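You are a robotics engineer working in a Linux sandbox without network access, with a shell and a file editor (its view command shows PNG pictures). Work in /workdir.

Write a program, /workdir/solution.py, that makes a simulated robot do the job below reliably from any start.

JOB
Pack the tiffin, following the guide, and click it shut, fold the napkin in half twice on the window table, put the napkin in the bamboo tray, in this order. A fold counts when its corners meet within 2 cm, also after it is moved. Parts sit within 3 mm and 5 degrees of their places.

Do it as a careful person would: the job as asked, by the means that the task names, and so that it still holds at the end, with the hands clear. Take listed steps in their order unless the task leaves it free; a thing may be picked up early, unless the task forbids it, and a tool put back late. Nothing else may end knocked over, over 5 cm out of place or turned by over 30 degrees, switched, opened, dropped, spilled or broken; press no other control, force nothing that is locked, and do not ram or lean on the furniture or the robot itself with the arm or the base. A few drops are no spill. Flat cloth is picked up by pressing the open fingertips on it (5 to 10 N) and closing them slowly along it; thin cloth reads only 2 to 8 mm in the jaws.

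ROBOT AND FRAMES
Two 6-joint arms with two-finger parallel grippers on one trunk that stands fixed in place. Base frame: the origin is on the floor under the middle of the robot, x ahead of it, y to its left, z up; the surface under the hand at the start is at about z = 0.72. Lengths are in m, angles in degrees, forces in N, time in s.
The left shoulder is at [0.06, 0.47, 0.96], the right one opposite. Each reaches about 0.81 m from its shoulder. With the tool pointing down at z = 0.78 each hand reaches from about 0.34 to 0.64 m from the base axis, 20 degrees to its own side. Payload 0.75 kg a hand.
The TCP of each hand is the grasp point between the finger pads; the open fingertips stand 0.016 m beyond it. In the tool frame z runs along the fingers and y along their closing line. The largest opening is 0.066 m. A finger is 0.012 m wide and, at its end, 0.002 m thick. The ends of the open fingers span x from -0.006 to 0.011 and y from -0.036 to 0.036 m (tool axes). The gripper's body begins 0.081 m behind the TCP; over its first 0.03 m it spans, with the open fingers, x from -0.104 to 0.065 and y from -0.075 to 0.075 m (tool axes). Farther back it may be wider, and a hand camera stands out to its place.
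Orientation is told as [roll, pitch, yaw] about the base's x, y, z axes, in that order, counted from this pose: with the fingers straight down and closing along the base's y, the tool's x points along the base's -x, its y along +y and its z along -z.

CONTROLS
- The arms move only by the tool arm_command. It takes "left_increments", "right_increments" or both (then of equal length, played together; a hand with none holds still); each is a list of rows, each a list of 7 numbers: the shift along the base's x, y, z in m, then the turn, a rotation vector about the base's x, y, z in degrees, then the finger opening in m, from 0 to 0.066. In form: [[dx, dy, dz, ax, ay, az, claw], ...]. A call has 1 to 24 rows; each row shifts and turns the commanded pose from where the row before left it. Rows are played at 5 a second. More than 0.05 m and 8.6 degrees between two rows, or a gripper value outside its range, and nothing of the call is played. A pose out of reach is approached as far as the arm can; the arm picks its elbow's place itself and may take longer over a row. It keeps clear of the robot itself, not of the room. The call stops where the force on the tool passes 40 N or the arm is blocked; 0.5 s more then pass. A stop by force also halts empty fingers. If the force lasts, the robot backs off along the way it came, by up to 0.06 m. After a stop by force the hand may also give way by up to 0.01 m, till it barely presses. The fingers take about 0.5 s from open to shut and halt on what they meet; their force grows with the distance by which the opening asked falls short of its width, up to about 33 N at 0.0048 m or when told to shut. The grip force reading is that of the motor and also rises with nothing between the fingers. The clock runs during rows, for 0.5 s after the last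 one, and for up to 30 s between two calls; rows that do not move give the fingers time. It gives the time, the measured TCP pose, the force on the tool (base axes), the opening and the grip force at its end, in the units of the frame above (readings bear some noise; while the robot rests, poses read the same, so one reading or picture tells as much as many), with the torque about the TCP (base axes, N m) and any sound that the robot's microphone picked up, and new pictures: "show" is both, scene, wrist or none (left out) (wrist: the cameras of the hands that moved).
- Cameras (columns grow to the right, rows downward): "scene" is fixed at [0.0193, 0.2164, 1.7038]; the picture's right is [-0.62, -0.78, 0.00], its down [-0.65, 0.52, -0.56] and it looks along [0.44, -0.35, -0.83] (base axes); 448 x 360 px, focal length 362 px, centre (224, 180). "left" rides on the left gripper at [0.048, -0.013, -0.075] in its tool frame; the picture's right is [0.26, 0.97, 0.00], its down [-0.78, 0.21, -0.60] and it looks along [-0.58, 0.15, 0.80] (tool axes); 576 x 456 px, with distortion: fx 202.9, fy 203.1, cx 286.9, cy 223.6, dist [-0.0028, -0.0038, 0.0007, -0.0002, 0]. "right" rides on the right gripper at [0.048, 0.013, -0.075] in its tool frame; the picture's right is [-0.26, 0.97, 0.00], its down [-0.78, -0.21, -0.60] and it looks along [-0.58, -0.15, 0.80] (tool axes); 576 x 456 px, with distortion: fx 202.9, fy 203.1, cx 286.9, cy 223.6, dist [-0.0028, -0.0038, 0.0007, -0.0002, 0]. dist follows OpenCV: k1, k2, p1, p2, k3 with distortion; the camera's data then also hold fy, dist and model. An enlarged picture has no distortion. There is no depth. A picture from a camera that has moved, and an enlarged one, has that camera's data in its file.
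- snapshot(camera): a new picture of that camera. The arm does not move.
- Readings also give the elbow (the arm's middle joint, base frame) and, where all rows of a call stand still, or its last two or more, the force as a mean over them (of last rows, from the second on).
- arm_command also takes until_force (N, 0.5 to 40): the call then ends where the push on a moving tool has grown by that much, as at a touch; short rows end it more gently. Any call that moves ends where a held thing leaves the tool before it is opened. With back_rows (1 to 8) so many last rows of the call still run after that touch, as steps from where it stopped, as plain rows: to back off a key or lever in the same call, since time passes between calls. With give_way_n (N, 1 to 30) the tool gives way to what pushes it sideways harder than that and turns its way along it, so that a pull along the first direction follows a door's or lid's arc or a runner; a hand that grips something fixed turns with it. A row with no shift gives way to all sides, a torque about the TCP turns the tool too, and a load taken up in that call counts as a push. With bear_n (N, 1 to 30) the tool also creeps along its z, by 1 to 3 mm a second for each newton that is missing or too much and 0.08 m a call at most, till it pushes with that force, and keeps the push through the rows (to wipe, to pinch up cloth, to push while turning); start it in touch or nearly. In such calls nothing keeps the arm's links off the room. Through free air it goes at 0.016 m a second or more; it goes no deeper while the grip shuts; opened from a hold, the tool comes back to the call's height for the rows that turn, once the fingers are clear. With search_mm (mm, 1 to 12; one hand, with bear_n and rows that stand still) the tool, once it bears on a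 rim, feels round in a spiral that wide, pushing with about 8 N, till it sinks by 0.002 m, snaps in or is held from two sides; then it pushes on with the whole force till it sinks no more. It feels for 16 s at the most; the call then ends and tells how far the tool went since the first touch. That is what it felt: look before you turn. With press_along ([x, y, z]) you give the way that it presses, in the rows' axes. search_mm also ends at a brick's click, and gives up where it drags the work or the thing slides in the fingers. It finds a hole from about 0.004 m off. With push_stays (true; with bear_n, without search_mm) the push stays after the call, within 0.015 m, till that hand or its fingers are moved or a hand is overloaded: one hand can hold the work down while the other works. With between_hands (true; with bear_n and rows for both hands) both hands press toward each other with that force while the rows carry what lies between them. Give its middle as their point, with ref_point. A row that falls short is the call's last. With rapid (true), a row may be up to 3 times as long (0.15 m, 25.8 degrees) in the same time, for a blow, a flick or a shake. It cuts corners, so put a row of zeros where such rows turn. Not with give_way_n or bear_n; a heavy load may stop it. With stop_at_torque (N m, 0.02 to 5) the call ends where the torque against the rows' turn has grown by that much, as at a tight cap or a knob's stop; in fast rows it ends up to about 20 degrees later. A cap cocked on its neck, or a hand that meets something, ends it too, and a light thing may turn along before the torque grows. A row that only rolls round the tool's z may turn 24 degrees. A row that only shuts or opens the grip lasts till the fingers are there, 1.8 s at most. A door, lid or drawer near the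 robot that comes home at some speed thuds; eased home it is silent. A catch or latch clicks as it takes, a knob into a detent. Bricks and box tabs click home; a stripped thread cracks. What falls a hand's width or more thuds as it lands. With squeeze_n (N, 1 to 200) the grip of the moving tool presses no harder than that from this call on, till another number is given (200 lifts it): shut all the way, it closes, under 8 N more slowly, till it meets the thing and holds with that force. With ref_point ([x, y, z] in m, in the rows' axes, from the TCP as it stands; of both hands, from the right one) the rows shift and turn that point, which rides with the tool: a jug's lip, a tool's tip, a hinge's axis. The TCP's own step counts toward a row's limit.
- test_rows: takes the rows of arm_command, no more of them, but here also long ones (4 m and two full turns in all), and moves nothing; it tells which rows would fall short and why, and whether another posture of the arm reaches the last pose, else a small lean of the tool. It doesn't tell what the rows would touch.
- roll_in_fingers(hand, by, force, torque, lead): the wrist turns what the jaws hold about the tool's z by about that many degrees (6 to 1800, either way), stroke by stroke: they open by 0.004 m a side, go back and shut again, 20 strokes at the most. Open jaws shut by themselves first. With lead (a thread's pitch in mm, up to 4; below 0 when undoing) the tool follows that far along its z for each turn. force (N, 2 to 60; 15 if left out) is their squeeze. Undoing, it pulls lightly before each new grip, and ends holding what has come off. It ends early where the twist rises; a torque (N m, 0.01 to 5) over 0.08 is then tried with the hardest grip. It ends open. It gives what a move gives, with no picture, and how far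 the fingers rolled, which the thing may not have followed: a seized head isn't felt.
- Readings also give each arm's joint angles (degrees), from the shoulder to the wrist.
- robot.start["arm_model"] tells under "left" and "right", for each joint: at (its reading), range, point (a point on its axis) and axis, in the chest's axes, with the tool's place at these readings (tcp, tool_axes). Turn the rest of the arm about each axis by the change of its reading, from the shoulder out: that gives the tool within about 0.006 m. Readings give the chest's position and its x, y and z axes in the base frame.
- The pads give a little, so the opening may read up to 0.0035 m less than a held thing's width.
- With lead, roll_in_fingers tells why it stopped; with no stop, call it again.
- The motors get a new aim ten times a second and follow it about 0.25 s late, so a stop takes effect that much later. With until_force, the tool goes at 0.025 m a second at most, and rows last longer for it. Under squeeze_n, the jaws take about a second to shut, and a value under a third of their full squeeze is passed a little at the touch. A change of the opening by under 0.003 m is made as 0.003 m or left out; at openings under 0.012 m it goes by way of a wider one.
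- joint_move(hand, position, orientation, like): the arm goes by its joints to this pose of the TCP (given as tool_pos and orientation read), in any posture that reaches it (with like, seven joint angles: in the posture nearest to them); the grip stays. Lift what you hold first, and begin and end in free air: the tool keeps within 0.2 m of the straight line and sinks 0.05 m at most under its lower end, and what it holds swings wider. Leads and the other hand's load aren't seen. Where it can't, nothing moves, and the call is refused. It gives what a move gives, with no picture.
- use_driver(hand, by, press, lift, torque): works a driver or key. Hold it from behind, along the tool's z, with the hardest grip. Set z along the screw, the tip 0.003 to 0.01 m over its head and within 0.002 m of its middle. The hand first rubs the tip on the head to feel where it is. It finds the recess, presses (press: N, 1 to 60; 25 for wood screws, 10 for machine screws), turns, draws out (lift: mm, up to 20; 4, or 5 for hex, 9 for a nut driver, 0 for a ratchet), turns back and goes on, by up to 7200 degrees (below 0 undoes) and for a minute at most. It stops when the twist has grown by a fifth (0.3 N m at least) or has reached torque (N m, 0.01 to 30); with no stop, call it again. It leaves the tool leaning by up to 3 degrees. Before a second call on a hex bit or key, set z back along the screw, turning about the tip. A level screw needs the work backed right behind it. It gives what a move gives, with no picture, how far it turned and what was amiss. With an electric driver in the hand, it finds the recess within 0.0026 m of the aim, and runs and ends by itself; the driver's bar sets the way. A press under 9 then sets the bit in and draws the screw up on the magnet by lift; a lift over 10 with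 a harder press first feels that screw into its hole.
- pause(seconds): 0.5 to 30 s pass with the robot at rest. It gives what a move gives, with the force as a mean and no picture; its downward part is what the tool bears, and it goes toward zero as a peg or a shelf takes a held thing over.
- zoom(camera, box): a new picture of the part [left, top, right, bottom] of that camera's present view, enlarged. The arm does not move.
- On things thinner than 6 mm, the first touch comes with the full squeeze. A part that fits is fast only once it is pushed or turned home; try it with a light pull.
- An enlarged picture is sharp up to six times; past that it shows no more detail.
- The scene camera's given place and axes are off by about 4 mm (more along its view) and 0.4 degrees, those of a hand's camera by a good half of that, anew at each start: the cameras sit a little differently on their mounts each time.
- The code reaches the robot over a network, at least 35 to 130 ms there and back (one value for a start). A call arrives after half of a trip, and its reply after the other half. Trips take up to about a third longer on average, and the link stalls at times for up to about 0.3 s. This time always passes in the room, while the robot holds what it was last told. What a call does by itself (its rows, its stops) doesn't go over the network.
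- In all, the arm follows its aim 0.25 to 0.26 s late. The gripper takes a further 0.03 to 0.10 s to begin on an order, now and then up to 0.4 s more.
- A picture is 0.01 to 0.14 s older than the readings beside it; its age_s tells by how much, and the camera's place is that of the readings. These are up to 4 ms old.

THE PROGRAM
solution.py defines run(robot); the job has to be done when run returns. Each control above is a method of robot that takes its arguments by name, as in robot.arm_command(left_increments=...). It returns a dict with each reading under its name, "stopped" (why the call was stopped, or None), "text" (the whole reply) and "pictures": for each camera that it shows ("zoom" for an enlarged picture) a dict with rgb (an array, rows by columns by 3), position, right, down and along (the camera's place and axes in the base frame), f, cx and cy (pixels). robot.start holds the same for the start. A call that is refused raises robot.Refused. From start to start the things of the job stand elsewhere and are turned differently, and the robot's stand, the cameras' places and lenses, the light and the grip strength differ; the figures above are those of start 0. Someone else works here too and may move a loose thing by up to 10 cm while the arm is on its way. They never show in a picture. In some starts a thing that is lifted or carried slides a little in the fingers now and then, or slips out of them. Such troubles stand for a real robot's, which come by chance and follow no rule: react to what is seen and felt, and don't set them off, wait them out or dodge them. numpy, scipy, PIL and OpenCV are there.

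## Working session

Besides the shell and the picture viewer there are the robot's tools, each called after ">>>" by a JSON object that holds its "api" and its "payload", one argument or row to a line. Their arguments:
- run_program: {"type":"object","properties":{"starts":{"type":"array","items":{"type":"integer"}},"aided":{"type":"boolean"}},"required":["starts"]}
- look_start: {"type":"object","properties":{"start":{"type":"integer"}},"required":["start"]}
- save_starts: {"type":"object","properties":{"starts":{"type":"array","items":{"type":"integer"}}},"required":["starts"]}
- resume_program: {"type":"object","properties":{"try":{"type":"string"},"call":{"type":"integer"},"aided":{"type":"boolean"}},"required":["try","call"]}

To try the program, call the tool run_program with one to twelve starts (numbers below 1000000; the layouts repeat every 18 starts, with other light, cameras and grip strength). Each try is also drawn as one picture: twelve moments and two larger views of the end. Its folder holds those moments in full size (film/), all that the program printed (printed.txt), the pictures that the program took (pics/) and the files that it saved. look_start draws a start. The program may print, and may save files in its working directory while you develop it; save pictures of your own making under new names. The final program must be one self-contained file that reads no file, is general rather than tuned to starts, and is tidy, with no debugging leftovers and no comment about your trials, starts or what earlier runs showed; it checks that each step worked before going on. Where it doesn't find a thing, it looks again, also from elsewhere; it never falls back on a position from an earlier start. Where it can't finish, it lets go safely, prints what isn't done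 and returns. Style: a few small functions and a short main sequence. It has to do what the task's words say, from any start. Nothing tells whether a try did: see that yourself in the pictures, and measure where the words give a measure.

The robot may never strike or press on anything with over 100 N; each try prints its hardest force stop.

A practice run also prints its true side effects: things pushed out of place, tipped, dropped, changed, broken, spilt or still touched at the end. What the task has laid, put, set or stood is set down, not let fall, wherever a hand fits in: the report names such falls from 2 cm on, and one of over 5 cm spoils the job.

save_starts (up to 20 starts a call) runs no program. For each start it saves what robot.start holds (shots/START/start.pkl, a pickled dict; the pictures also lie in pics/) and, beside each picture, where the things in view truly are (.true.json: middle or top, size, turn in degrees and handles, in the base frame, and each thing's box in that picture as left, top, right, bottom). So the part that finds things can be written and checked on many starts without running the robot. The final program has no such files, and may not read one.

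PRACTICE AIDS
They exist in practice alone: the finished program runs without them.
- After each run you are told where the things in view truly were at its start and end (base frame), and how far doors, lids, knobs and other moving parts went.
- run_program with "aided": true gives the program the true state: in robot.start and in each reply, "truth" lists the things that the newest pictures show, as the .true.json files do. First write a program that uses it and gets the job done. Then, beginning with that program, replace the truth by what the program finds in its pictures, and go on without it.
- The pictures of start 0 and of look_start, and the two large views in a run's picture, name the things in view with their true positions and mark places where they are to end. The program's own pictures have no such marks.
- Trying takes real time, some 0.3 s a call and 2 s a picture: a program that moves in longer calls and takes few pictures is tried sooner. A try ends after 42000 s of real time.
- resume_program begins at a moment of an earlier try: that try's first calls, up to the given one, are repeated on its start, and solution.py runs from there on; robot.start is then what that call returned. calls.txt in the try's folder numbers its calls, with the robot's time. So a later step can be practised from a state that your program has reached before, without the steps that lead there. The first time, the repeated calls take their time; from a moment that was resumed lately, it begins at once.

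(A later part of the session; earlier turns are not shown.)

```bash
cd /workdir && cat > a.py <<'E'
from off import *
import off
off.DEBUG=lambda *a:None
C=[]
for run,n in [(56,2),(56,9),(56,15),(57,20),(57,21)]:
    d=load(f'runs/0{run}_start{n}/state.pkl',n)
    for v in d.views:
        if v.tag=='survey' or not .037<v.width<.04: continue
        T=[d.thing(o) for o in v.truth if o['name']=='roti roll' and not o['tilt']]
        if T and gap((t:=min(T,key=lambda t:gap(t.pos,v.tcp))).pos,v.tcp)<.03: C.append((v,t))
print(len(C))
def score(a,b,l,e,z=0):
    r=ring(1,0,36)[:,:2]; r=np.sign(r)*np.abs(r)**e*[a,b]; body=np.vstack([np.c_[np.full(36,k),r] for k in(-l,l)]); out=[]
    for v,t in C:
        s=Thing('roti',t.pos+z*UP,t.yaw); s.body=body; out.append(s.fit([v],reach=.004).support)
    return np.mean(out).round(3),np.round(np.min(out),2)
print('now',score(.012,.0102,.033,1))
for a in (.011,.0115,.0125,.013): print('a',a,score(a,.0102,.033,1))
for b in (.009,.0115): print('b',b,score(.012,b,.033,1))
for l in (.031,.032,.034,.035): print('l',l,score(.012,.0102,l,1))
for e in (.85,.7): print('e',e,score(.012,.0102,.033,e))
for z in (-.002,.002): print('z',z,score(.012,.0102,.033,1,z))
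ims=[]
for v,t in C[1:16:2]:
    s=Thing('roti',t.pos,t.yaw).fit([v]); im=draw(v,s.pos+s.outline(v)[0]@s.rot.T,r=1); ims.append(cv2.resize(cv2.getRectSubPix(im,(200,260),tuple(map(float,v.project(t.pos)))),None,fx=1.8,fy=1.8))
cv2.imwrite('v/a.png',np.vstack([np.hstack(ims[:4]),np.hstack(ims[4:8])])[...,::-1])
E
python3 a.py
```

```text
25
now (np.float64(0.72), np.float64(0.38))
a 0.011 (np.float64(0.39), np.float64(0.35))
a 0.0115 (np.float64(0.42), np.float64(0.33))
a 0.0125 (np.float64(0.989), np.float64(0.91))
a 0.013 (np.float64(0.856), np.float64(0.41))
b 0.009 (np.float64(0.662), np.float64(0.33))
b 0.0115 (np.float64(0.653), np.float64(0.46))
l 0.031 (np.float64(0.486), np.float64(0.28))
l 0.032 (np.float64(0.567), np.float64(0.28))
l 0.034 (np.float64(0.535), np.float64(0.31))
l 0.035 (np.float64(0.461), np.float64(0.23))
e 0.85 (np.float64(0.722), np.float64(0.46))
e 0.7 (np.float64(0.808), np.float64(0.49))
z -0.002 (np.float64(0.476), np.float64(0.29))
z 0.002 (np.float64(0.84), np.float64(0.49))
```

View /workdir/v/a.png

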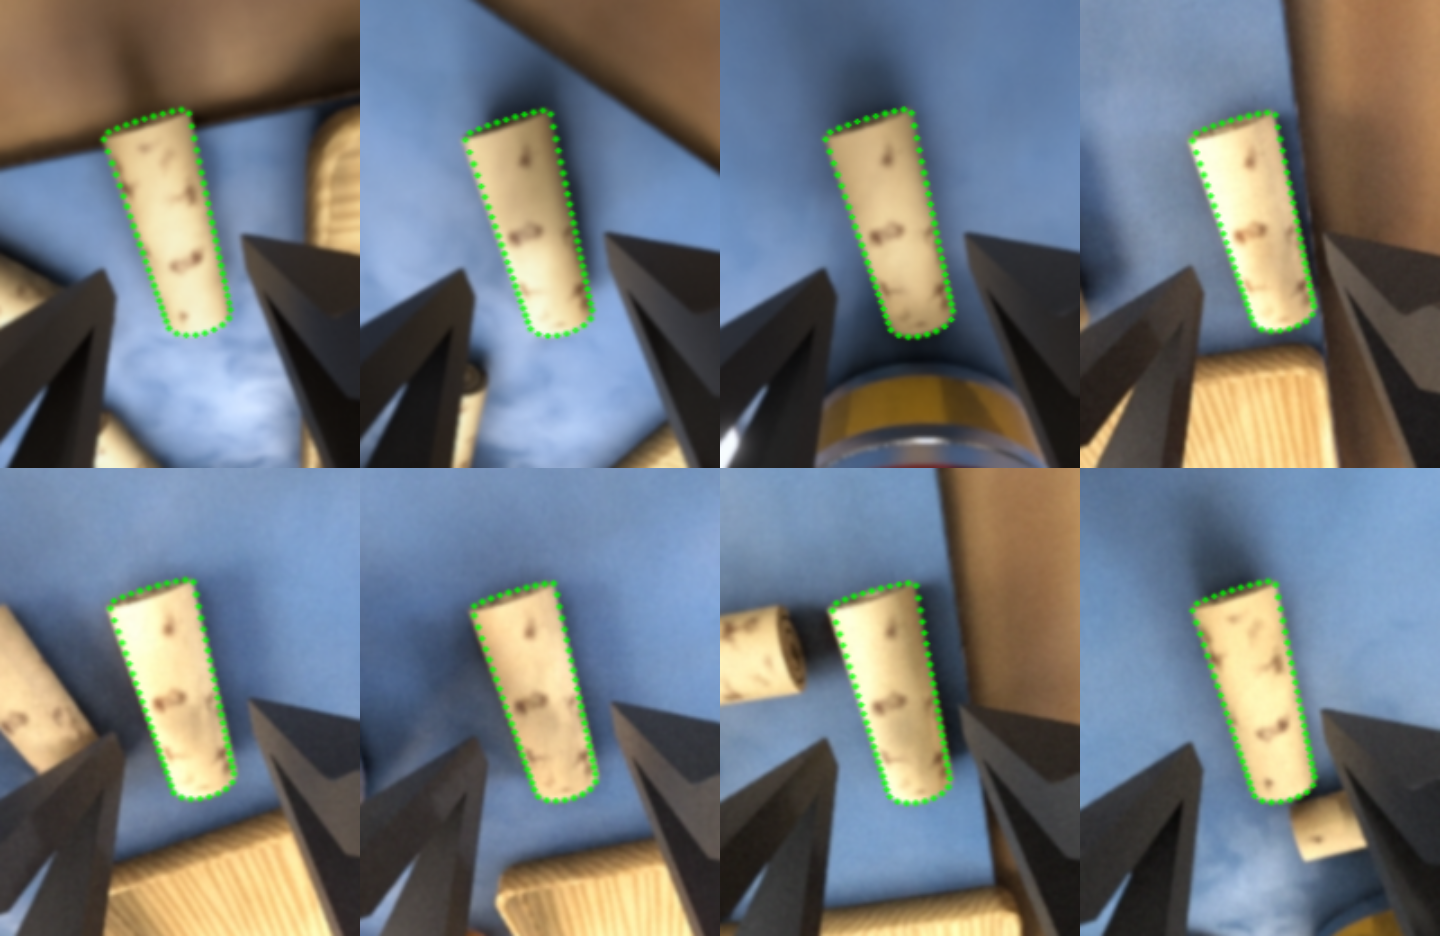

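```bash
cd /workdir && python3 - <<'E'
p='src/50_things.py'; s=open(p).read()
s=s.replace("ring(0.012, end, 36)[:, [2, 0, 1]] * [1, 1, 0.85]","ring(0.0125, end, 36)[:, [2, 0, 1]] * [1, 1, 0.82]").replace("(0.029, 0.007), 0.004, SPOT, (0.03, 0.08)","(0.029, 0.008), 0.004, SPOT, (0.04, 0.085)")
open(p,'w').write(s)
p='src/20_arm.py'; s=open(p).read()
s=s.replace("(np.abs(path[-1] - self.limits.T) < 0.03).any()","(np.abs(path[-1] - self.offsets - self.limits.T) < 0.005).any()")
s=s.replace('''        inside = (q > self.limits[:, 0] + margin).all() and (q < self.limits[:, 1] - margin).all()
''','''        inside = (np.abs(q - self.offsets - self.limits.mean(1)) < np.ptp(self.limits, axis=1) / 2 - margin).all()
''')
open(p,'w').write(s)
p='src/60_tiffin.py'; s=open(p).read()
s=s.replace('"roti": Grip(0, -0.003,','"roti": Grip(0, -0.001,')
s=s.replace("MOST_TILT = 0.25                               # from this tilt a laddoo still rocks back onto its foot\n","")
s=s.replace("((0.075, -0.065), (0.035, -0.06), (-0.16, -0.13))","((0.065, -0.07), (0.035, -0.06), (-0.16, -0.13))")
s=s.replace("np.where(needs > 0, local[:, 2], 1)]","local[:, 2]]")
a=s.index("def feasible("); b=s.index("def travel(")
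s=s[:a]+'''def away(rot):
    """The way by which a hand comes and goes: along its fingers, but steeper if they lean far."""
    return unit(UP - rot[2, 1] * rot[:, 1] - rot[:, 2])


def feasible(bench, thing, pose, opening):
    """Whether the hand can come to a pose, touching nothing but with the very fingertips."""
    way = [(pose[0] + back * away(pose[1]), pose[1]) for back in (0, 0.02, 0.05, 0.09)]
    return (all(room(bench, thing, step, opening) > least for step, least in zip(way, (-0.004, 0, 0, 0)))
            and all(bench.arm.posture(*step, 0.02) is not None for step in way))


def inner_pose(food, point, yaw, tin):
    """The hand's orientation at a point in a tin: it leans clear of the wall."""
    outward, share = bearing(point - tin.pos), min(1.0, gap(point, tin.pos) / 0.022)
    if food.kind == "roti":
        return hand_pose(wrap(yaw, np.pi), 0.07 * share, outward)
    return hand_pose(outward, GRIPS[food.kind].lean * share, outward)


def plan_grasp(bench, thing, goal=None):
    """The best pose and opening to take a thing, or None; with a goal, such that it can be set down level there."""
    arm, grip, plans = bench.arm, GRIPS[thing.kind], []
    for tin in bench.things:
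        if tin.kind.endswith("tin") and thing in bench.contents(tin):
            return *tip_pose(thing.pos + grip.level * UP, inner_pose(thing, thing.pos, thing.yaw, tin)), grip.openings[-1]
    yaws = thing.yaw + np.arange(0, 2 * np.pi, np.pi if thing.kind == "roti" else np.pi / 10)
    leans = np.arange(0, 0.25 if goal is not None and thing.kind == "roti" else 0.95, 0.1)
    for yaw, wall, lean in product(yaws, {grip.wall, -grip.wall}, leans):
        tip = thing.pos + wall * heading(yaw + np.pi / 2) + grip.level * UP
        for side in (0,) if not lean else np.arange(4) * np.pi / 2 if thing.small and lean < 0.45 else (0, np.pi):
            pose, tilt = tip_pose(tip, hand_pose(yaw, lean, yaw + side)), gap(lean * heading(side), (grip.lean, 0))
            twist = abs(wrap(yaw - bearing(tip - arm.shoulder))) + 0.5 * abs(wrap(yaw - bearing(-arm.rot[:, 0])))
            plans += [(min(room(bench, thing, pose, opening), 0.006) + 0.15 * opening - 0.012 * tilt - 0.0006 * twist, pose, opening)
                      for opening in grip.openings]
    for _, (pos, rot), opening in sorted(plans, key=lambda plan: -plan[0]):
        arrives = goal is None or thing.small or arm.posture(pos + goal - thing.pos + 0.03 * UP, rot, 0.06) is not None
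        if arrives and feasible(bench, thing, (pos, rot), opening):
            return pos, rot, opening
    return None


'''+s[b:]
s=s.replace("        self.lean = np.arctan2(-arm.rot[2, 0], -arm.rot[2, 2])        # toward the fingers' front\n","")
s=s.replace("pos - (rise + thing.shape.top - grip.level + 0.012) * rot[:, 2], rot)","pos + (rise + thing.shape.top - grip.level + 0.012) * away(rot), rot)")
s=s.replace("arm.move(pos - 0.012 * rot[:, 2], rot,","arm.move(pos + 0.012 * away(rot), rot,").replace("arm.move(pos - 0.04 * rot[:, 2], rot, step=0.012)","arm.move(pos + 0.04 * away(rot), rot, step=0.012)")
s=s.replace("(pos + drop * UP - rise * rot[:, 2], rot)","(pos + drop * UP + rise * away(rot), rot)")
s=s.replace('''    easing = turn((hold.thing.kind == "laddoo") * limited(np.cross(UP, hold.upright[:, 2]), MOST_TILT))
''','').replace('''@ easing @ hold.upright
''','''@ hold.upright
        rot = hand_pose(bearing(goal - shoulder)) if hold.thing.kind == "laddoo" else rot
''')
a=s.index("def fetch("); b=s.index("def regain(")
s=s[:a]+'''def fetch(bench, thing, goal, stack):
    """Get a thing into the fingers; where it is hard to get at, look again, and move it or the stack."""
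    sure = False
    for _ in range(8):
        if bench.hold:
            return bench.hold
        if plan := plan_grasp(bench, thing, goal):
            take(bench, thing, *plan)
        elif not sure:
            recover(bench, thing)
        elif plan := plan_grasp(bench, thing):
            if take(bench, thing, *plan):
                put_aside(bench)
        elif stack.kind != "yellow tin" and gap(stack.pos, thing.pos) < 0.25:
            drag_stack(bench, stack, thing)
        else:
            break
        sure = not plan
    raise Mishap(f"the {thing.kind} cannot be taken")


'''+s[b:]
s=s.replace('''def drag_stack(bench, tin):
    """Pinch the top tin's rim and draw the stack to a freer part of the board."""''','''def drag_stack(bench, tin, thing):
    """Pinch the top tin's rim and draw the stack away from a thing."""''')
s=s.replace("if 0.04 < gap(spot, tin.pos) < 0.14 and min(","if gap(spot, tin.pos) < 0.14 and gap(spot, thing.pos) > gap(tin.pos, thing.pos) + 0.03 and min(")
s=s.replace('''# Per piece: its place in the tin, in the board's axes, and how high over the floor the fingers let it go.
ROTI_SLOTS = [(0, 0.024, 0.0), (0, -0.024, 0.0), (0, 0, 0.011)]
LADDOO_SLOTS = [(0.0195, 0.0195, 0.003), (0.0195, -0.0195, 0.003), (-0.0195, -0.0195, 0.003), (-0.0195, 0.0195, 0.003)]''','''# Per piece: its place in the tin, in the board's axes, and how high over its middle the fingertips have to stay.
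ROTI_SLOTS = [(0, 0.024, -0.005), (0, -0.024, -0.005), (0, 0, 0.01)]
LADDOO_SLOTS = [(0.0195, 0.0195, 0), (0.0195, -0.0195, 0), (-0.0195, -0.0195, 0), (-0.0195, 0.0195, 0)]''')
s=s.replace("yaw, tin, np.clip(hold.lean, 0.2, most_lean(bench, food))), tin.pos","yaw, tin), tin.pos")
s=s.replace("    set_down(bench, tin.pos + offset, rot, food.shape.height + food.shape.top, hold.grip.openings[-1], slot[2])","    drop = np.clip(slot[2] + TIP[2] - hold.pos[2], 0, 0.015)\n    set_down(bench, tin.pos + offset, rot, food.shape.height + food.shape.top, hold.grip.openings[-1], drop)")
s=s.replace('''    """The nearest piece that is easy to take; but the farthest while the hand may still lean far in the tin."""''','''    """The nearest loose piece that is easy to take."""''').replace('''    order = loose[::-1] if most_lean(bench, loose[0]) > 0.2 else loose
    return next((food for food in order if''','''    return next((food for food in loose if''')
s=s.replace('''shake=0.003 * (tier.kind == "lid"))''','shake=0.003)')
open(p,'w').write(s)
p='t_tif.py'; s=open(p).read()
s=s.replace("        if tag=='down': p('dn',mm(R.pos-a[1]))\n","""        if tag=='down': p('dn',mm(R.pos-a[1]))
        if verbose and tag in('down','open') and a[0].thing.kind=='laddoo': d.look(); p(tag,report(d,['laddoo']),'|')
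""")
open(p,'w').write(s)
E
sed -i 's/tif_hooks(d)/tif_hooks(d,True)/' t22.py; cat t_common.py t_tif.py t22.py > t.py; ./build.sh t.py; for i in 9 3 2 16 15; do echo $i; DRY=1 python3 dry.py $i; done; python3 sk.py "[(57,20),(57,21)]"
```

```text
9
[re 31 w24 y0 l0] [ro 18 w38 y94 l0] [ro 8 w38 y80 l0] [ro 13 w38 y89 l0] [gr 27 w24 y-18 l0] [la 13 w54 y18 l11] [la 10 w54 y-1 l11] [la 21 w54 y18 l11] [la 9 w54 y29 l45] [li 6 w45 y-72 l0] dry ok 324.80000000000035 225
3
[re 31 w24 y-18 l0] [ro 18 w38 y89 l0] [ro 18 w38 y89 l0] [ro 9 w38 y57 l5] [gr 28 w24 y-18 l0] [la 11 w54 y18 l5] [la 18 w54 y18 l11] [la 4 w54 y-18 l11] [la 7 w54 y0 l11] [li 9 w45 y-18 l0] dry ok 330.60000000000053 238
2
[re 27 w24 y-1 l0] [ro 15 w38 y2 l0] [ro 18 w38 y43 l0] [ro 13 w38 y13 l0] [gr 28 w24 y-19 l0] [la 11 w54 y17 l5] [la 14 w54 y-11 l17] [la 9 w54 y26 l17] [la 10 w54 y22 l34] [li 14 w45 y-1 l0] dry ok 322.60000000000053 235
16
[re 31 w24 y0 l0] [ro 18 w38 y89 l0] [ro 17 w38 y89 l0] [ro 11 w38 y-63 l0] [gr 28 w24 y-18 l0] [la 10 w54 y18 l11] [la 5 w54 y-98 l22] [la 21 w54 y26 l11] [la 16 w54 y81 l11] [li 8 w45 y-72 l0] dry ok 320.4000000000003 217
15
[re 28 w24 y0 l0] [ro 6 w38 y89 l0] [ro 15 w38 y-6 l0] [ro 13 w38 y89 l0] [gr 28 w24 y-18 l0] [la 11 w54 y18 l5] [la 13 w54 y31 l11] [la 21 w54 y17 l11] [la 10 w54 y34 l28] [li 14 w45 y0 l0] dry ok 324.4000000000005 233
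[(('green tin', 'moved', 'right'), 1), (('green tin', 'still', True), 2), (('laddoo', 'moved', 'none'), 1), (('laddoo', 'moved', 'right'), 4), (('laddoo', 'still', True), 10), (('lid', 'moved', 'right'), 1), (('lid', 'still', True), 2), (('red tin', 'moved', 'none'), 1), (('red tin', 'moved', 'right'), 1), (('red tin', 'still', True), 4), (('roti', 'moved', 'right'), 4), (('roti', 'still', True), 8)]
{'red tin': [0.77, 0.78, 0.84], 'roti': [0.95, 0.97, 1.0], 'green tin': [0.87, 0.88, 0.92], 'laddoo': [0.94, 0.98, 0.99], 'lid': [0.98, 0.98, 0.99]}
```

>>> {"api": "run_program", "payload": {
  "starts": [9,33,21,20],
  "aided": true
}}

```text
start 9: the program ran to its end; ended at 792 s after 737 calls; force stops 0; side effects: none; picture: runs/058_start9/film.png
truly, at the start (base frame, m): yellow rice tin middle [0.588, -0.419, 0.752], turned 166.0 degrees; roti roll middle [0.339, -0.383, 0.739], turned 4.0 degrees; roti roll middle [0.42, -0.393, 0.739], turned -10.0 degrees; roti roll middle [0.466, -0.408, 0.739], turned 0.0 degrees; laddoo sweet middle [0.704, -0.14, 0.736], turned 84.0 degrees; laddoo sweet middle [0.553, -0.273, 0.747], turned -90.0 degrees; laddoo sweet middle [0.622, -0.199, 0.747], turned -90.0 degrees; laddoo sweet middle [0.64, -0.269, 0.747], turned -55.0 degrees; red tiffin tin middle [0.385, -0.544, 0.752], turned -90.0 degrees; green tiffin tin middle [0.47, -0.671, 0.755], turned -90.0 degrees; tiffin lid middle [0.57, -0.559, 0.744], turned -90.0 degrees; napkin middle [0.445, 0.154, 0.72], its own corners [[0.348, 0.318, 0.721], [0.282, 0.067, 0.721], [0.536, -0.003, 0.721], [0.601, 0.249, 0.722]], 100% lying open; tray top [0.419, -0.235, 0.733], turned -90.0 degrees; bamboo tray middle [0.419, -0.235, 0.739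], turned -90.0 degrees; blue board middle [0.486, -0.433, 0.724], turned -90.0 degrees
truly, at the end (base frame, m): yellow rice tin middle [0.572, -0.406, 0.752], turned 170.0 degrees; roti roll middle [0.569, -0.379, 0.783], turned -87.0 degrees; roti roll middle [0.572, -0.431, 0.783], turned -84.0 degrees; roti roll middle [0.57, -0.405, 0.783], turned -87.0 degrees; laddoo sweet middle [0.552, -0.382, 0.829], turned -176.0 degrees; red tiffin tin middle [0.572, -0.406, 0.792], turned -85.0 degrees; green tiffin tin middle [0.572, -0.406, 0.835], turned -84.0 degrees; tiffin lid middle [0.572, -0.406, 0.871], turned -91.0 degrees; napkin middle [0.445, 0.154, 0.72], its own corners [[0.348, 0.318, 0.721], [0.282, 0.067, 0.721], [0.536, -0.003, 0.721], [0.601, 0.249, 0.722]], 100% lying open; window table top [0.655, -0.4, 0.72], turned -90.0 degrees; tray top [0.42, -0.234, 0.733], turned -90.0 degrees; blue board middle [0.486, -0.433, 0.724], turned -90.0 degrees; bamboo tray middle [0.42, -0.234, 0.739], turned -90.0 degrees
en Y[589,-421] re[0,0,41]
snap 23 roti y93 l0 t=100 held [-1,0,6] 0.4 t4 dn [1,2,2] seen [0, 24] Y[590,-420] ro[-1,24]y0
roti y79 l0 t=139 held [1,0,3] 0.3 t4 dn [-1,0,1] seen [0, -24] Y[590,-420] ro[-1,24]y0 ro[-2,-24]y0
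roti y89 l0 t=180 held [1,0,-1] 0.4 t1 dn [0,1,11] seen [1, 0] Y[590,-420] ro[-1,27]y0 ro[-1,-29]y3 ro[-1,0]y0
green tin y-18 l0 t=220 held [-3,-51,-24] 0.9 t0 held [-2,-52,-22] 0.8 t1 dn [1,2,1] seen Y[588,-422] gr[0,0,84]
snap 23 laddoo y9 l11 t=283 held [0,0,-3] 0.7 t0 dn [-1,0,3] down Y[589,-422] la[18,19] | open Y[589,-422] la[18,19] | seen [19, 18] Y[589,-422] la[18,19]
laddoo y1 l11 t=332 held [1,0,-3] 1.0 t0 <green tin 0.52 moved 1> dn [0,-1,2] down Y[589,-422] la[19,20] la[20,-18] | open Y[591,-423] la[18,20] la[21,-18] | seen [22, -18] Y[591,-423] la[18,20] la[21,-18]
laddoo y-39 l11 t=371 held [-1,0,-3] 0.8 t1 <green tin 0.34 moved 1> dn [1,1,1] down Y[591,-423] la[18,20] | open Y[591,-423] la[18,20] | laddoo y14 l11 t=418 held [-2,0,-3] 0.9 t1 <green tin 0.28 moved 1> dn [1,0,0] down Y[591,-423] la[18,20] | open Y[591,-423] la[18,20] | laddoo y4 l11 t=473 held [1,0,-3] 0.9 t1 <green tin 0.34 moved 0> dn [0,-1,1] down Y[591,-423] la[18,20] | open Y[591,-423] la[18,20] | laddoo y11 l11 t=531 held [1,0,-3] 0.9 t0 <green tin 0.41 moved 0> dn [0,0,3] down Y[591,-423] la[18,20] la[19,-19] | open Y[593,-424] la[17,21] la[19,-18] | seen [20, -18] Y[593,-424] la[17,21] la[19,-18]
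laddoo y23 l11 t=585 held [-2,0,-6] 1.0 t1 dn [-1,0,6] down Y[593,-424] la[17,21] la[-21,-19]t1 la[19,-18] | open Y[593,-424] la[17,21] la[-21,-19] la[19,-18] | seen [-19, -19] Y[593,-424] la[17,21] la[-21,-19] la[19,-18]
laddoo y20 l51 t=642 held [0,0,-6] 0.5 t163 dn [0,1,6] down Y[588,-421] la[-24,25]t165 la[16,23]t2 la[-24,-15]t2 la[16,-16]t2 | open Y[587,-421] la[-27,24]t159 la[15,24]t3 la[-24,-14]t3 la[15,-15]t3 | <green tin 0.17 moved 2> <laddoo 0.70 moved 7> seen [-27, 21] Y[579,-417] la[-27,22]t157 la[18,21] la[-22,-16] la[17,-18]
laddoo y141 l11 t=704 held [-1,0,-12] 0.4 t157 <green tin 0.85 moved 12> held [-6,0,-8] 0.7 t157 dn [0,1,6] down Y[572,-407] la[-19,22]t157 la[22,17] la[-17,-21] la[20,-20]t2 | open Y[572,-407] la[-19,22]t157 la[22,17] la[-17,-21] la[20,-20]t2 | seen [-17, 21] Y[572,-407] la[-19,22]t157 la[22,17] la[-17,-21] la[20,-20]t2
lid y-1 l0 t=745 held [-2,-1,9] 0.7 t3 held [-2,0,9] 0.9 t1 dn [0,0,0] seen Y[572,-406] li[0,0,120]
snap 23 END Y[572,-406] re[0,0,40] ro[-3,27]y3 ro[0,-25]y6 ro[-2,1]y3 gr[0,0,83] la[-20,24]t157 li[0,0,119]

start 33: the program ran to its end; ended at 652 s after 571 calls; force stops 0; side effects: none; picture: runs/058_start33/film.png
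truly, at the start (base frame, m): yellow rice tin middle [0.58, -0.415, 0.752], turned -90.0 degrees; roti roll middle [0.344, -0.415, 0.739], turned 0.0 degrees; roti roll middle [0.404, -0.443, 0.739], turned 84.0 degrees; roti roll middle [0.464, -0.415, 0.739], turned 0.0 degrees; laddoo sweet middle [0.631, -0.101, 0.737], turned -37.0 degrees; laddoo sweet middle [0.551, -0.28, 0.747], turned -90.0 degrees; laddoo sweet middle [0.547, -0.199, 0.747], turned -94.0 degrees; laddoo sweet middle [0.606, -0.213, 0.747], turned -109.0 degrees; red tiffin tin middle [0.385, -0.552, 0.752], turned -90.0 degrees; green tiffin tin middle [0.47, -0.678, 0.755], turned -90.0 degrees; tiffin lid middle [0.57, -0.565, 0.744], turned -90.0 degrees; napkin middle [0.506, 0.154, 0.72], its own corners [[0.379, 0.297, 0.721], [0.364, 0.037, 0.721], [0.626, 0.018, 0.721], [0.641, 0.277, 0.722]], 100% lying open; window table top [0.655, -0.4, 0.72], turned -90.0 degrees; tray top [0.41, -0.215, 0.733], turned 88.0 degrees; bamboo tray middle [0.41, -0.215, 0.739], turned 88.0 degrees; blue board middle [0.485, -0.44, 0.724], turned -90.0 degrees
truly, at the end (base frame, m): yellow rice tin middle [0.575, -0.415, 0.752], turned -87.0 degrees; roti roll middle [0.572, -0.392, 0.783], turned -85.0 degrees; laddoo sweet middle [0.553, -0.398, 0.83], turned 27.0 degrees; laddoo sweet middle [0.597, -0.393, 0.831], turned -52.0 degrees; red tiffin tin middle [0.575, -0.415, 0.792], turned -85.0 degrees; green tiffin tin middle [0.575, -0.415, 0.835], turned -82.0 degrees; tiffin lid middle [0.575, -0.415, 0.871], turned -90.0 degrees; napkin middle [0.506, 0.154, 0.72], its own corners [[0.379, 0.297, 0.721], [0.364, 0.037, 0.721], [0.626, 0.018, 0.721], [0.641, 0.277, 0.722]], 100%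 lying open; window table top [0.655, -0.4, 0.72], turned -90.0 degrees; tray top [0.41, -0.215, 0.733], turned 88.0 degrees; blue board middle [0.485, -0.44, 0.724], turned -90.0 degrees; bamboo tray middle [0.41, -0.215, 0.739], turned 88.0 degrees
stock err 1
seen Y[580,-415] ye[0,0,0]
red tin y0 l0 t=50 held [-2,-52,-23] 0.9 t0 held [-1,-53,-22] 0.9 t1 dn [1,2,-1] seen Y[580,-416] re[0,-1,41]
snap 23 roti y89 l0 t=116 held [-2,0,-2] 0.2 t4 dn [1,-1,1] seen [1, 23] Y[581,-416] ro[-1,23]y0
roti y-4 l0 t=159 held [-5,0,3] 0.3 t4 dn [0,-1,0] seen [-5, -26] Y[581,-416] ro[-1,23]y0 ro[-6,-25]y0
roti y0 l4 t=201 held [-1,0,-7] 0.3 t1 dn [0,0,3] seen [0, -24] Y[582,-423] ro[0,22]y-2 ro[-1,-24]y-1
roti y90 l0 t=230 held [1,0,0] 0.3 t0 dn [0,0,10] <roti 0.26 moved 0> seen [-1, 0] Y[582,-423] ro[-1,23]y-1 ro[-1,-25]y-1 ro[-1,-1]y0
green tin y-17 l0 t=271 held [-3,-51,-24] 0.9 t1 held [-3,-52,-23] 0.9 t0 dn [0,1,-1] seen Y[581,-425] gr[0,0,84]
snap 23 laddoo y12 l11 t=332 held [0,0,-1] 0.9 t0 dn [2,0,3] down Y[581,-425] la[20,19]t1 | open Y[581,-425] la[20,19] | seen [20, 18] Y[581,-425] la[20,19]
laddoo y17 l11 t=376 held [0,0,-3] 1.0 t0 <green tin 0.48 moved 1> dn [-1,0,1] down Y[581,-425] la[20,19] la[19,-17] | open Y[581,-425] la[20,19] la[19,-18]t2 | seen [20, -18] Y[581,-425] la[20,19] la[19,-18]t2
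laddoo y24 l11 t=417 held [1,0,-4] 1.0 t0 dn [0,-1,4] down Y[581,-425] la[20,19] la[19,-18]t2 la[-18,-19] | open Y[581,-425] la[20,19] la[19,-18] la[-18,-19] | seen [-17, -20] Y[581,-425] la[20,19] la[19,-18] la[-18,-19]
laddoo y31 l28 t=468 held [0,0,-4] 0.7 t121 <green tin 0.50 moved 1> dn [0,0,4] down Y[581,-425] la[-23,22]t121 la[20,19] la[19,-18] la[-18,-19] | open Y[580,-423] la[-24,24]t113 la[18,20] la[19,-17] la[-18,-20] | seen [-22, 24] Y[579,-423] la[-23,24]t113 la[19,20] la[20,-17] la[-17,-20]
laddoo y134 l11 t=526 held [-6,0,-3] 0.6 t112 <green tin 0.72 moved 6> dn [0,0,2] down Y[576,-417] la[-20,19]t112 la[23,19] la[21,-18] la[-16,-20] | open Y[576,-417] la[-19,17]t113 la[23,19] la[21,-18] la[-16,-21] | seen [-18, 17] Y[576,-417] la[-19,17]t113 la[23,19] la[21,-18] la[-16,-21]
laddoo y135 l11 t=568 held [-2,0,-8] 0.8 t112 dn [2,0,8] down Y[576,-417] la[-21,18]t113 la[23,19] la[21,-18] la[-16,-21] | open Y[575,-417] la[-21,18]t113 la[23,19] la[21,-17] la[-16,-21] | <green tin 0.32 moved 1> seen [-20, 17] Y[575,-417] la[-21,18]t113 la[23,19] la[21,-17] la[-15,-21]
lid y0 l0 t=613 held [0,-1,10] 0.6 t2 held [0,0,10] 0.8 t1 dn [1,-1,-2] seen Y[574,-415] li[0,1,120]
snap 16 END Y[575,-415] re[0,0,40] ro[-3,23]y4 gr[0,0,83] la[-22,17]t113 la[22,22] li[0,0,119]

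start 21: the program ran to its end; ended at 618 s after 570 calls; force stops 0; side effects: none; picture: runs/058_start21/film.png
truly, at the start (base frame, m): yellow rice tin middle [0.53, -0.465, 0.752], turned -90.0 degrees; roti roll middle [0.294, -0.465, 0.739], turned 0.0 degrees; roti roll middle [0.354, -0.465, 0.739], turned 0.0 degrees; roti roll middle [0.426, -0.443, 0.739], turned 148.0 degrees; laddoo sweet middle [0.501, -0.255, 0.747], turned -90.0 degrees; laddoo sweet middle [0.501, -0.33, 0.747], turned -90.0 degrees; laddoo sweet middle [0.593, -0.206, 0.747], turned 35.0 degrees; laddoo sweet middle [0.569, -0.33, 0.747], turned -90.0 degrees; red tiffin tin middle [0.335, -0.602, 0.752], turned -90.0 degrees; green tiffin tin middle [0.42, -0.728, 0.755], turned -90.0 degrees; tiffin lid middle [0.52, -0.615, 0.744], turned -90.0 degrees; napkin middle [0.433, 0.092, 0.72], its own corners [[0.309, 0.237, 0.721], [0.288, -0.022, 0.721], [0.55, -0.047, 0.721], [0.571, 0.212, 0.722]], 100% lying open; window table top [0.605, -0.45, 0.72], turned -90.0 degrees; tray top [0.367, -0.265, 0.733], turned -88.0 degrees; blue board middle [0.435, -0.49, 0.724], turned -90.0 degrees; bamboo tray middle [0.367, -0.265, 0.739], turned -88.0 degrees
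truly, at the end (base frame, m): yellow rice tin middle [0.536, -0.463, 0.752], turned -89.0 degrees; roti roll middle [0.534, -0.463, 0.783], turned 90.0 degrees; laddoo sweet middle [0.515, -0.48, 0.831], turned 66.0 degrees; red tiffin tin middle [0.536, -0.463, 0.792], turned -83.0 degrees; green tiffin tin middle [0.536, -0.463, 0.835], turned -87.0 degrees; tiffin lid middle [0.536, -0.463, 0.871], turned -90.0 degrees; napkin middle [0.433, 0.092, 0.72], its own corners [[0.309, 0.237, 0.721], [0.288, -0.022, 0.721], [0.55, -0.047, 0.721], [0.571, 0.212, 0.722]], 100% lying open; window table top [0.605, -0.45, 0.72], turned -90.0 degrees; tray top [0.367, -0.265, 0.733], turned -88.0 degrees; blue board middle [0.435, -0.49, 0.724], turned -90.0 degrees; bamboo tray middle [0.367, -0.265, 0.739], turned -88.0 degrees
stock err 1
seen Y[530,-465] ye[0,0,0]
red tin y-18 l0 t=42 held [-3,-50,-19] 0.9 t1 held [-2,-52,-17] 0.9 t1 dn [0,2,-2] seen Y[530,-465] re[-2,-2,43]t5
red tin y-1 l0 t=95 held [1,54,-23] 0.3 t3 held [0,53,-22] 0.3 t3 dn [1,-1,-1] seen Y[532,-465] re[1,1,41]
snap 23 roti y89 l0 t=146 held [1,0,2] 0.4 t4 dn [-1,-2,-1] seen [-2, 22] Y[533,-465] ro[-2,22]y0
roti y89 l0 t=186 held [-1,0,3] 0.5 t4 dn [0,0,0] seen [-1, -24] Y[533,-465] ro[-2,22]y0 ro[-1,-23]y0
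roti y58 l0 t=217 held [1,0,-3] 0.3 t0 dn [0,1,12] <roti 0.35 moved 1> seen [-1, 1] Y[533,-465] ro[-2,24]y0 ro[-1,-24]y0 ro[-1,1]y0
green tin y-19 l0 t=252 held [-3,-53,-23] 1.0 t1 held [-3,-52,-23] 0.9 t0 dn [0,1,-1] seen Y[533,-466] gr[-1,0,84]
snap 23 <laddoo 0.75 moved 54> laddoo y-109 l34 t=316 held [-2,0,-4] 0.8 t23 dn [-1,0,4] down Y[533,-466] la[22,23]t23 | open Y[534,-465] la[17,17]t1 | seen [17, 16] Y[535,-465] la[16,17]
laddoo y43 l11 t=362 held [-1,0,-2] 0.9 t0 dn [-2,1,0] down Y[535,-465] la[17,20] | open Y[535,-464] la[17,19] | seen [17, 19] Y[535,-464] la[17,19]
laddoo y28 l11 t=396   !! t=399.6 ['heard: thud', 'stopped in row 5 (right hand): the held thing left the tool; the commanded pose is now the measured one']
laddoo: stopped in row 5 (right hand): the held thing left the tool; the commanded pose is now the measured one; trying again
laddoo y-49 l34 t=431 held [-5,0,0] 0.9 t65 dn [-1,-1,1] down Y[535,-464] la[22,-24]t65 la[17,19] | open Y[536,-465] la[17,-20]t67 la[16,19] | seen [18, -19] Y[536,-465] la[16,-20]t67 la[16,19]
<laddoo 1.00 moved 13> laddoo y77 l0 t=478 held [0,0,-6] 1.0 t12 dn [0,1,6] down Y[536,-465] la[19,-21]t67 la[16,19] la[-17,-16]t12 | open Y[536,-465] la[20,-23]t68 la[16,19] la[-20,-18] | seen [-18, -19] Y[536,-465] la[20,-23]t68 la[16,19] la[-20,-18]
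laddoo y11 l11 t=524 held [1,0,-5] 0.6 t0 dn [1,-1,4] down Y[536,-465] la[20,-23]t67 la[18,19] la[-19,19] la[-20,-18] | open Y[535,-465] la[21,-23]t67 la[19,20] la[-18,20] la[-19,-18] | <green tin 0.37 moved 2> seen [-18, 19] Y[535,-465] la[21,-23]t67 la[19,20] la[-18,20] la[-19,-18]
lid y-16 l0 t=578 held [-1,0,8] 0.8 t0 held [-1,0,8] 0.9 t1 dn [0,-1,-1] seen Y[535,-463] li[0,0,120]
snap 23 END Y[536,-463] re[0,0,40] ro[-2,0]y0 gr[0,0,83] la[-21,-17] li[0,0,119]

start 20: the program ran to its end; ended at 587 s after 525 calls; force stops 0; side effects: none; picture: runs/058_start20/film.png
truly, at the start (base frame, m): yellow rice tin middle [0.575, -0.418, 0.752], turned -91.0 degrees; roti roll middle [0.344, -0.376, 0.739], turned 93.0 degrees; roti roll middle [0.358, -0.438, 0.739], turned -47.0 degrees; roti roll middle [0.462, -0.429, 0.739], turned -76.0 degrees; laddoo sweet middle [0.642, -0.199, 0.747], turned -9.0 degrees; laddoo sweet middle [0.55, -0.282, 0.747], turned -91.0 degrees; laddoo sweet middle [0.647, -0.094, 0.736], turned -139.0 degrees; laddoo sweet middle [0.645, -0.27, 0.747], turned 7.0 degrees; red tiffin tin middle [0.377, -0.55, 0.752], turned -91.0 degrees; green tiffin tin middle [0.459, -0.678, 0.755], turned -91.0 degrees; tiffin lid middle [0.561, -0.568, 0.744], turned -91.0 degrees; napkin middle [0.445, 0.134, 0.72], its own corners [[0.276, 0.224, 0.721], [0.351, -0.025, 0.721], [0.604, 0.047, 0.721], [0.529, 0.296, 0.722]], 100% lying open; tray top [0.417, -0.241, 0.733], turned -91.0 degrees; bamboo tray middle [0.417, -0.241, 0.739], turned -91.0 degrees; blue board middle [0.48, -0.441, 0.724], turned -91.0 degrees
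truly, at the end (base frame, m): yellow rice tin middle [0.564, -0.416, 0.752], turned -92.0 degrees; roti roll middle [0.562, -0.394, 0.783], turned 89.0 degrees; laddoo sweet middle [0.546, -0.396, 0.829], turned -56.0 degrees; red tiffin tin middle [0.564, -0.416, 0.792], turned -91.0 degrees; green tiffin tin middle [0.564, -0.416, 0.835], turned -94.0 degrees; tiffin lid middle [0.564, -0.416, 0.871], turned -92.0 degrees; napkin middle [0.445, 0.134, 0.72], its own corners [[0.276, 0.224, 0.721], [0.351, -0.025, 0.721], [0.604, 0.047, 0.721], [0.529, 0.296, 0.722]], 100% lying open; tray top [0.417, -0.241, 0.733], turned -91.0 degrees; blue board middle [0.48, -0.44, 0.724], turned -91.0 degrees; bamboo tray middle [0.417, -0.241, 0.739], turned -91.0 degrees
stock err 5
seen Y[575,-418] ye[0,0,0]
red tin y0 l0 t=48 held [0,-52,-23] 0.8 t1 held [0,-53,-22] 0.9 t0 dn [2,1,-1] seen Y[576,-420] re[0,0,41]
snap 23 roti y3 l0 t=95 held [3,0,1] 0.3 t4 dn [0,0,0] seen [0, 23] Y[577,-420] ro[0,23]y0
roti y43 l0 t=130 held [0,0,4] 0.3 t4 dn [0,0,3] seen [-1, -24] Y[577,-420] ro[0,23]y0 ro[-2,-23]y0
roti y14 l0 t=169 held [-3,0,-6] 0.5 t1 dn [0,0,15] <roti 0.27 moved 0> seen [0, 0] Y[577,-420] ro[0,24]y0 ro[-2,-24]y0 ro[-1,0]y0
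green tin y-16 l0 t=201 held [-1,-52,-24] 0.9 t1 held [-1,-52,-23] 0.8 t1 dn [0,1,-2] seen Y[576,-421] gr[0,-1,84]
snap 23 laddoo y10 l11 t=261 held [-1,0,-4] 0.9 t0 <green tin 0.48 moved 0> dn [-1,-1,4] down Y[577,-421] la[18,17] | open Y[577,-421] la[18,17] | seen [19, 18] Y[577,-421] la[18,17]
laddoo y5 l17 t=304 held [-3,0,-4] 0.9 t6 <green tin 0.52 moved 0> dn [0,0,4] down Y[577,-421] la[18,17] la[19,-20]t5 | open Y[577,-421] la[18,18] la[18,-19] | <green tin 0.35 moved 2> seen [19, -18] Y[577,-421] la[18,18] la[18,-19]
laddoo y31 l17 t=350 held [1,0,-4] 1.0 t6 dn [0,0,4] down Y[577,-421] la[-21,-20]t6 la[18,18] la[18,-19] | open Y[577,-421] la[-20,-19] la[18,18] la[18,-19] | <green tin 0.35 moved 3> seen [-18, -19] Y[575,-422] la[-19,-18] la[19,19] la[19,-19]
laddoo y40 l34 t=409 held [4,0,-2] 0.9 t161 dn [1,-1,3] down Y[572,-421] la[-19,-18] la[19,19] la[-19,21]t161 la[19,-18] | open Y[572,-420] la[-19,-18] la[18,19] la[-25,21]t157 la[18,-19] | <green tin 0.65 moved 6> seen [-24, 21] Y[570,-419] la[-19,-18] la[18,19] la[-24,21]t157 la[18,-19]
laddoo y137 l11 t=464 held [-5,0,-5] 0.8 t157 dn [-1,-1,4] down Y[566,-415] la[-18,-19] la[21,18] la[-20,17]t157 la[18,-19] | open Y[567,-415] la[-20,-21] la[21,18] la[-21,17]t157 la[17,-19] | <green tin 0.48 moved 2> seen [-19, 16] Y[567,-415] la[-20,-21] la[21,18] la[-21,17]t157 la[17,-19]
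laddoo y137 l11 t=509 held [-1,0,-5] 0.9 t157 dn [0,0,5] down Y[565,-416] la[-20,-20] la[21,18] la[-19,19]t157 la[17,-19] | open Y[565,-416] la[-20,-20] la[21,18] la[-19,19]t157 la[17,-19] | seen [-17, 19] Y[565,-416] la[-20,-20] la[21,18] la[-19,19]t157 la[17,-19]
lid y0 l0 t=545 held [0,0,10] 0.8 t1 held [0,-1,11] 0.9 t0 dn [1,0,-1] seen Y[564,-416] li[0,1,120]
snap 23 END Y[564,-416] re[0,0,40] ro[-2,22]y0 gr[0,0,83] la[-18,20]t157 li[0,0,119]
```

```bash
cd /workdir; cat > a.py <<'E'
from off import *
import off,copy
off.DEBUG=lambda *a:None
ims=[]
for n in (33,20):
    d=load(f'runs/058_start{n}/state.pkl',n); k=0
    for i,v in enumerate(d.views):
        if .018<v.width<.021 and k<2:
            k+=1; o=min([o for o in v.truth if o['name']=='roti roll'],key=lambda o:np.linalg.norm(d.thing(o).pos-v.tcp)); t=d.thing(o); t.pos[2]=o['centre'][2]
            print(n,i,((t.pos-v.tcp)@v.tool-TIP)*1e3); s=Thing('roti',v.from_tool(TIP)); s.rot=v.tool; s.fit([v],np.array(GRIPS['roti'].play),v.tool); print('  fit',((s.pos-v.tcp)@v.tool-TIP)*1e3,s.support)
            im=np.uint8(v.rgb*(.6+.4*v.free[...,None])); ims.append(draw(v,s.pos+s.outline(v)[0]@s.rot.T,im=im,r=1))
cv2.imwrite('v/a.png',np.vstack([np.hstack(ims[:2]),np.hstack(ims[2:4])])[...,::-1])
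for name,v in (('laddoo',[v for v in d.views if .033<v.width<.037][0]),('roti',[v for v in d.views if .018<v.width<.021][0])):
    v=copy.copy(v); v.free=v.free.copy(); t=Thing(name,v.from_tool(TIP)); t.rot=v.tool; v.hide(t.points(),4); print(name); X=unit(at(v.tool[:,0],0)); Y=unit(at(v.tool[:,1],0))
    for up in (.03,.06):
      for dx in (.03,.015,0,-.02,-.04):
        print('  ',up,dx,[int(100*(sample(v.free,v.project(t.pos+dx*X+dy*Y-up*UP+ring(.056)))>.5).mean()) for dy in (-.1,-.07,-.04,-.02,0,.024,.05)])
E
python3 a.py
```

```text
33 14 [ 0.088 -0.238  0.757]
  fit [ 1.47   0.004 -1.222] 0.24772116312082532
33 18 [ 1.042 -0.312 -0.796]
  fit [-0.285  0.043  4.166] 0.31928604309427844
20 14 [ 4.063 -1.494 -2.46 ]
  fit [ 3.46   0.032 -0.25 ] 0.3762745922412217
20 18 [ 1.375 -1.215  0.45 ]
  fit [1.066 0.038 1.073] 0.3934605104304717
laddoo
   0.03 0.03 [68, 50, 51, 50, 47, 44, 41]
   0.03 0.015 [59, 68, 63, 55, 51, 45, 41]
   0.03 0 [69, 58, 61, 62, 65, 56, 43]
   0.03 -0.02 [55, 54, 56, 70, 70, 59, 51]
   0.03 -0.04 [44, 52, 58, 61, 61, 51, 48]
   0.06 0.03 [80, 83, 62, 56, 52, 51, 59]
   0.06 0.015 [100, 79, 69, 62, 58, 52, 54]
   0.06 0 [80, 68, 66, 70, 72, 61, 54]
   0.06 -0.02 [63, 55, 55, 59, 61, 59, 61]
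   0.06 -0.04 [52, 47, 45, 54, 56, 50, 51]
roti
   0.03 0.03 [72, 55, 50, 55, 51, 51, 41]
   0.03 0.015 [52, 58, 56, 69, 61, 55, 38]
   0.03 0 [59, 48, 47, 62, 62, 63, 47]
   0.03 -0.02 [48, 41, 37, 50, 55, 40, 40]
   0.03 -0.04 [37, 40, 40, 37, 41, 37, 33]
   0.06 0.03 [100, 86, 62, 65, 62, 50, 54]
   0.06 0.015 [87, 63, 61, 75, 76, 59, 52]
   0.06 0 [72, 54, 51, 66, 68, 59, 61]
   0.06 -0.02 [56, 44, 36, 51, 56, 43, 45]
   0.06 -0.04 [45, 37, 30, 31, 31, 30, 38]
```

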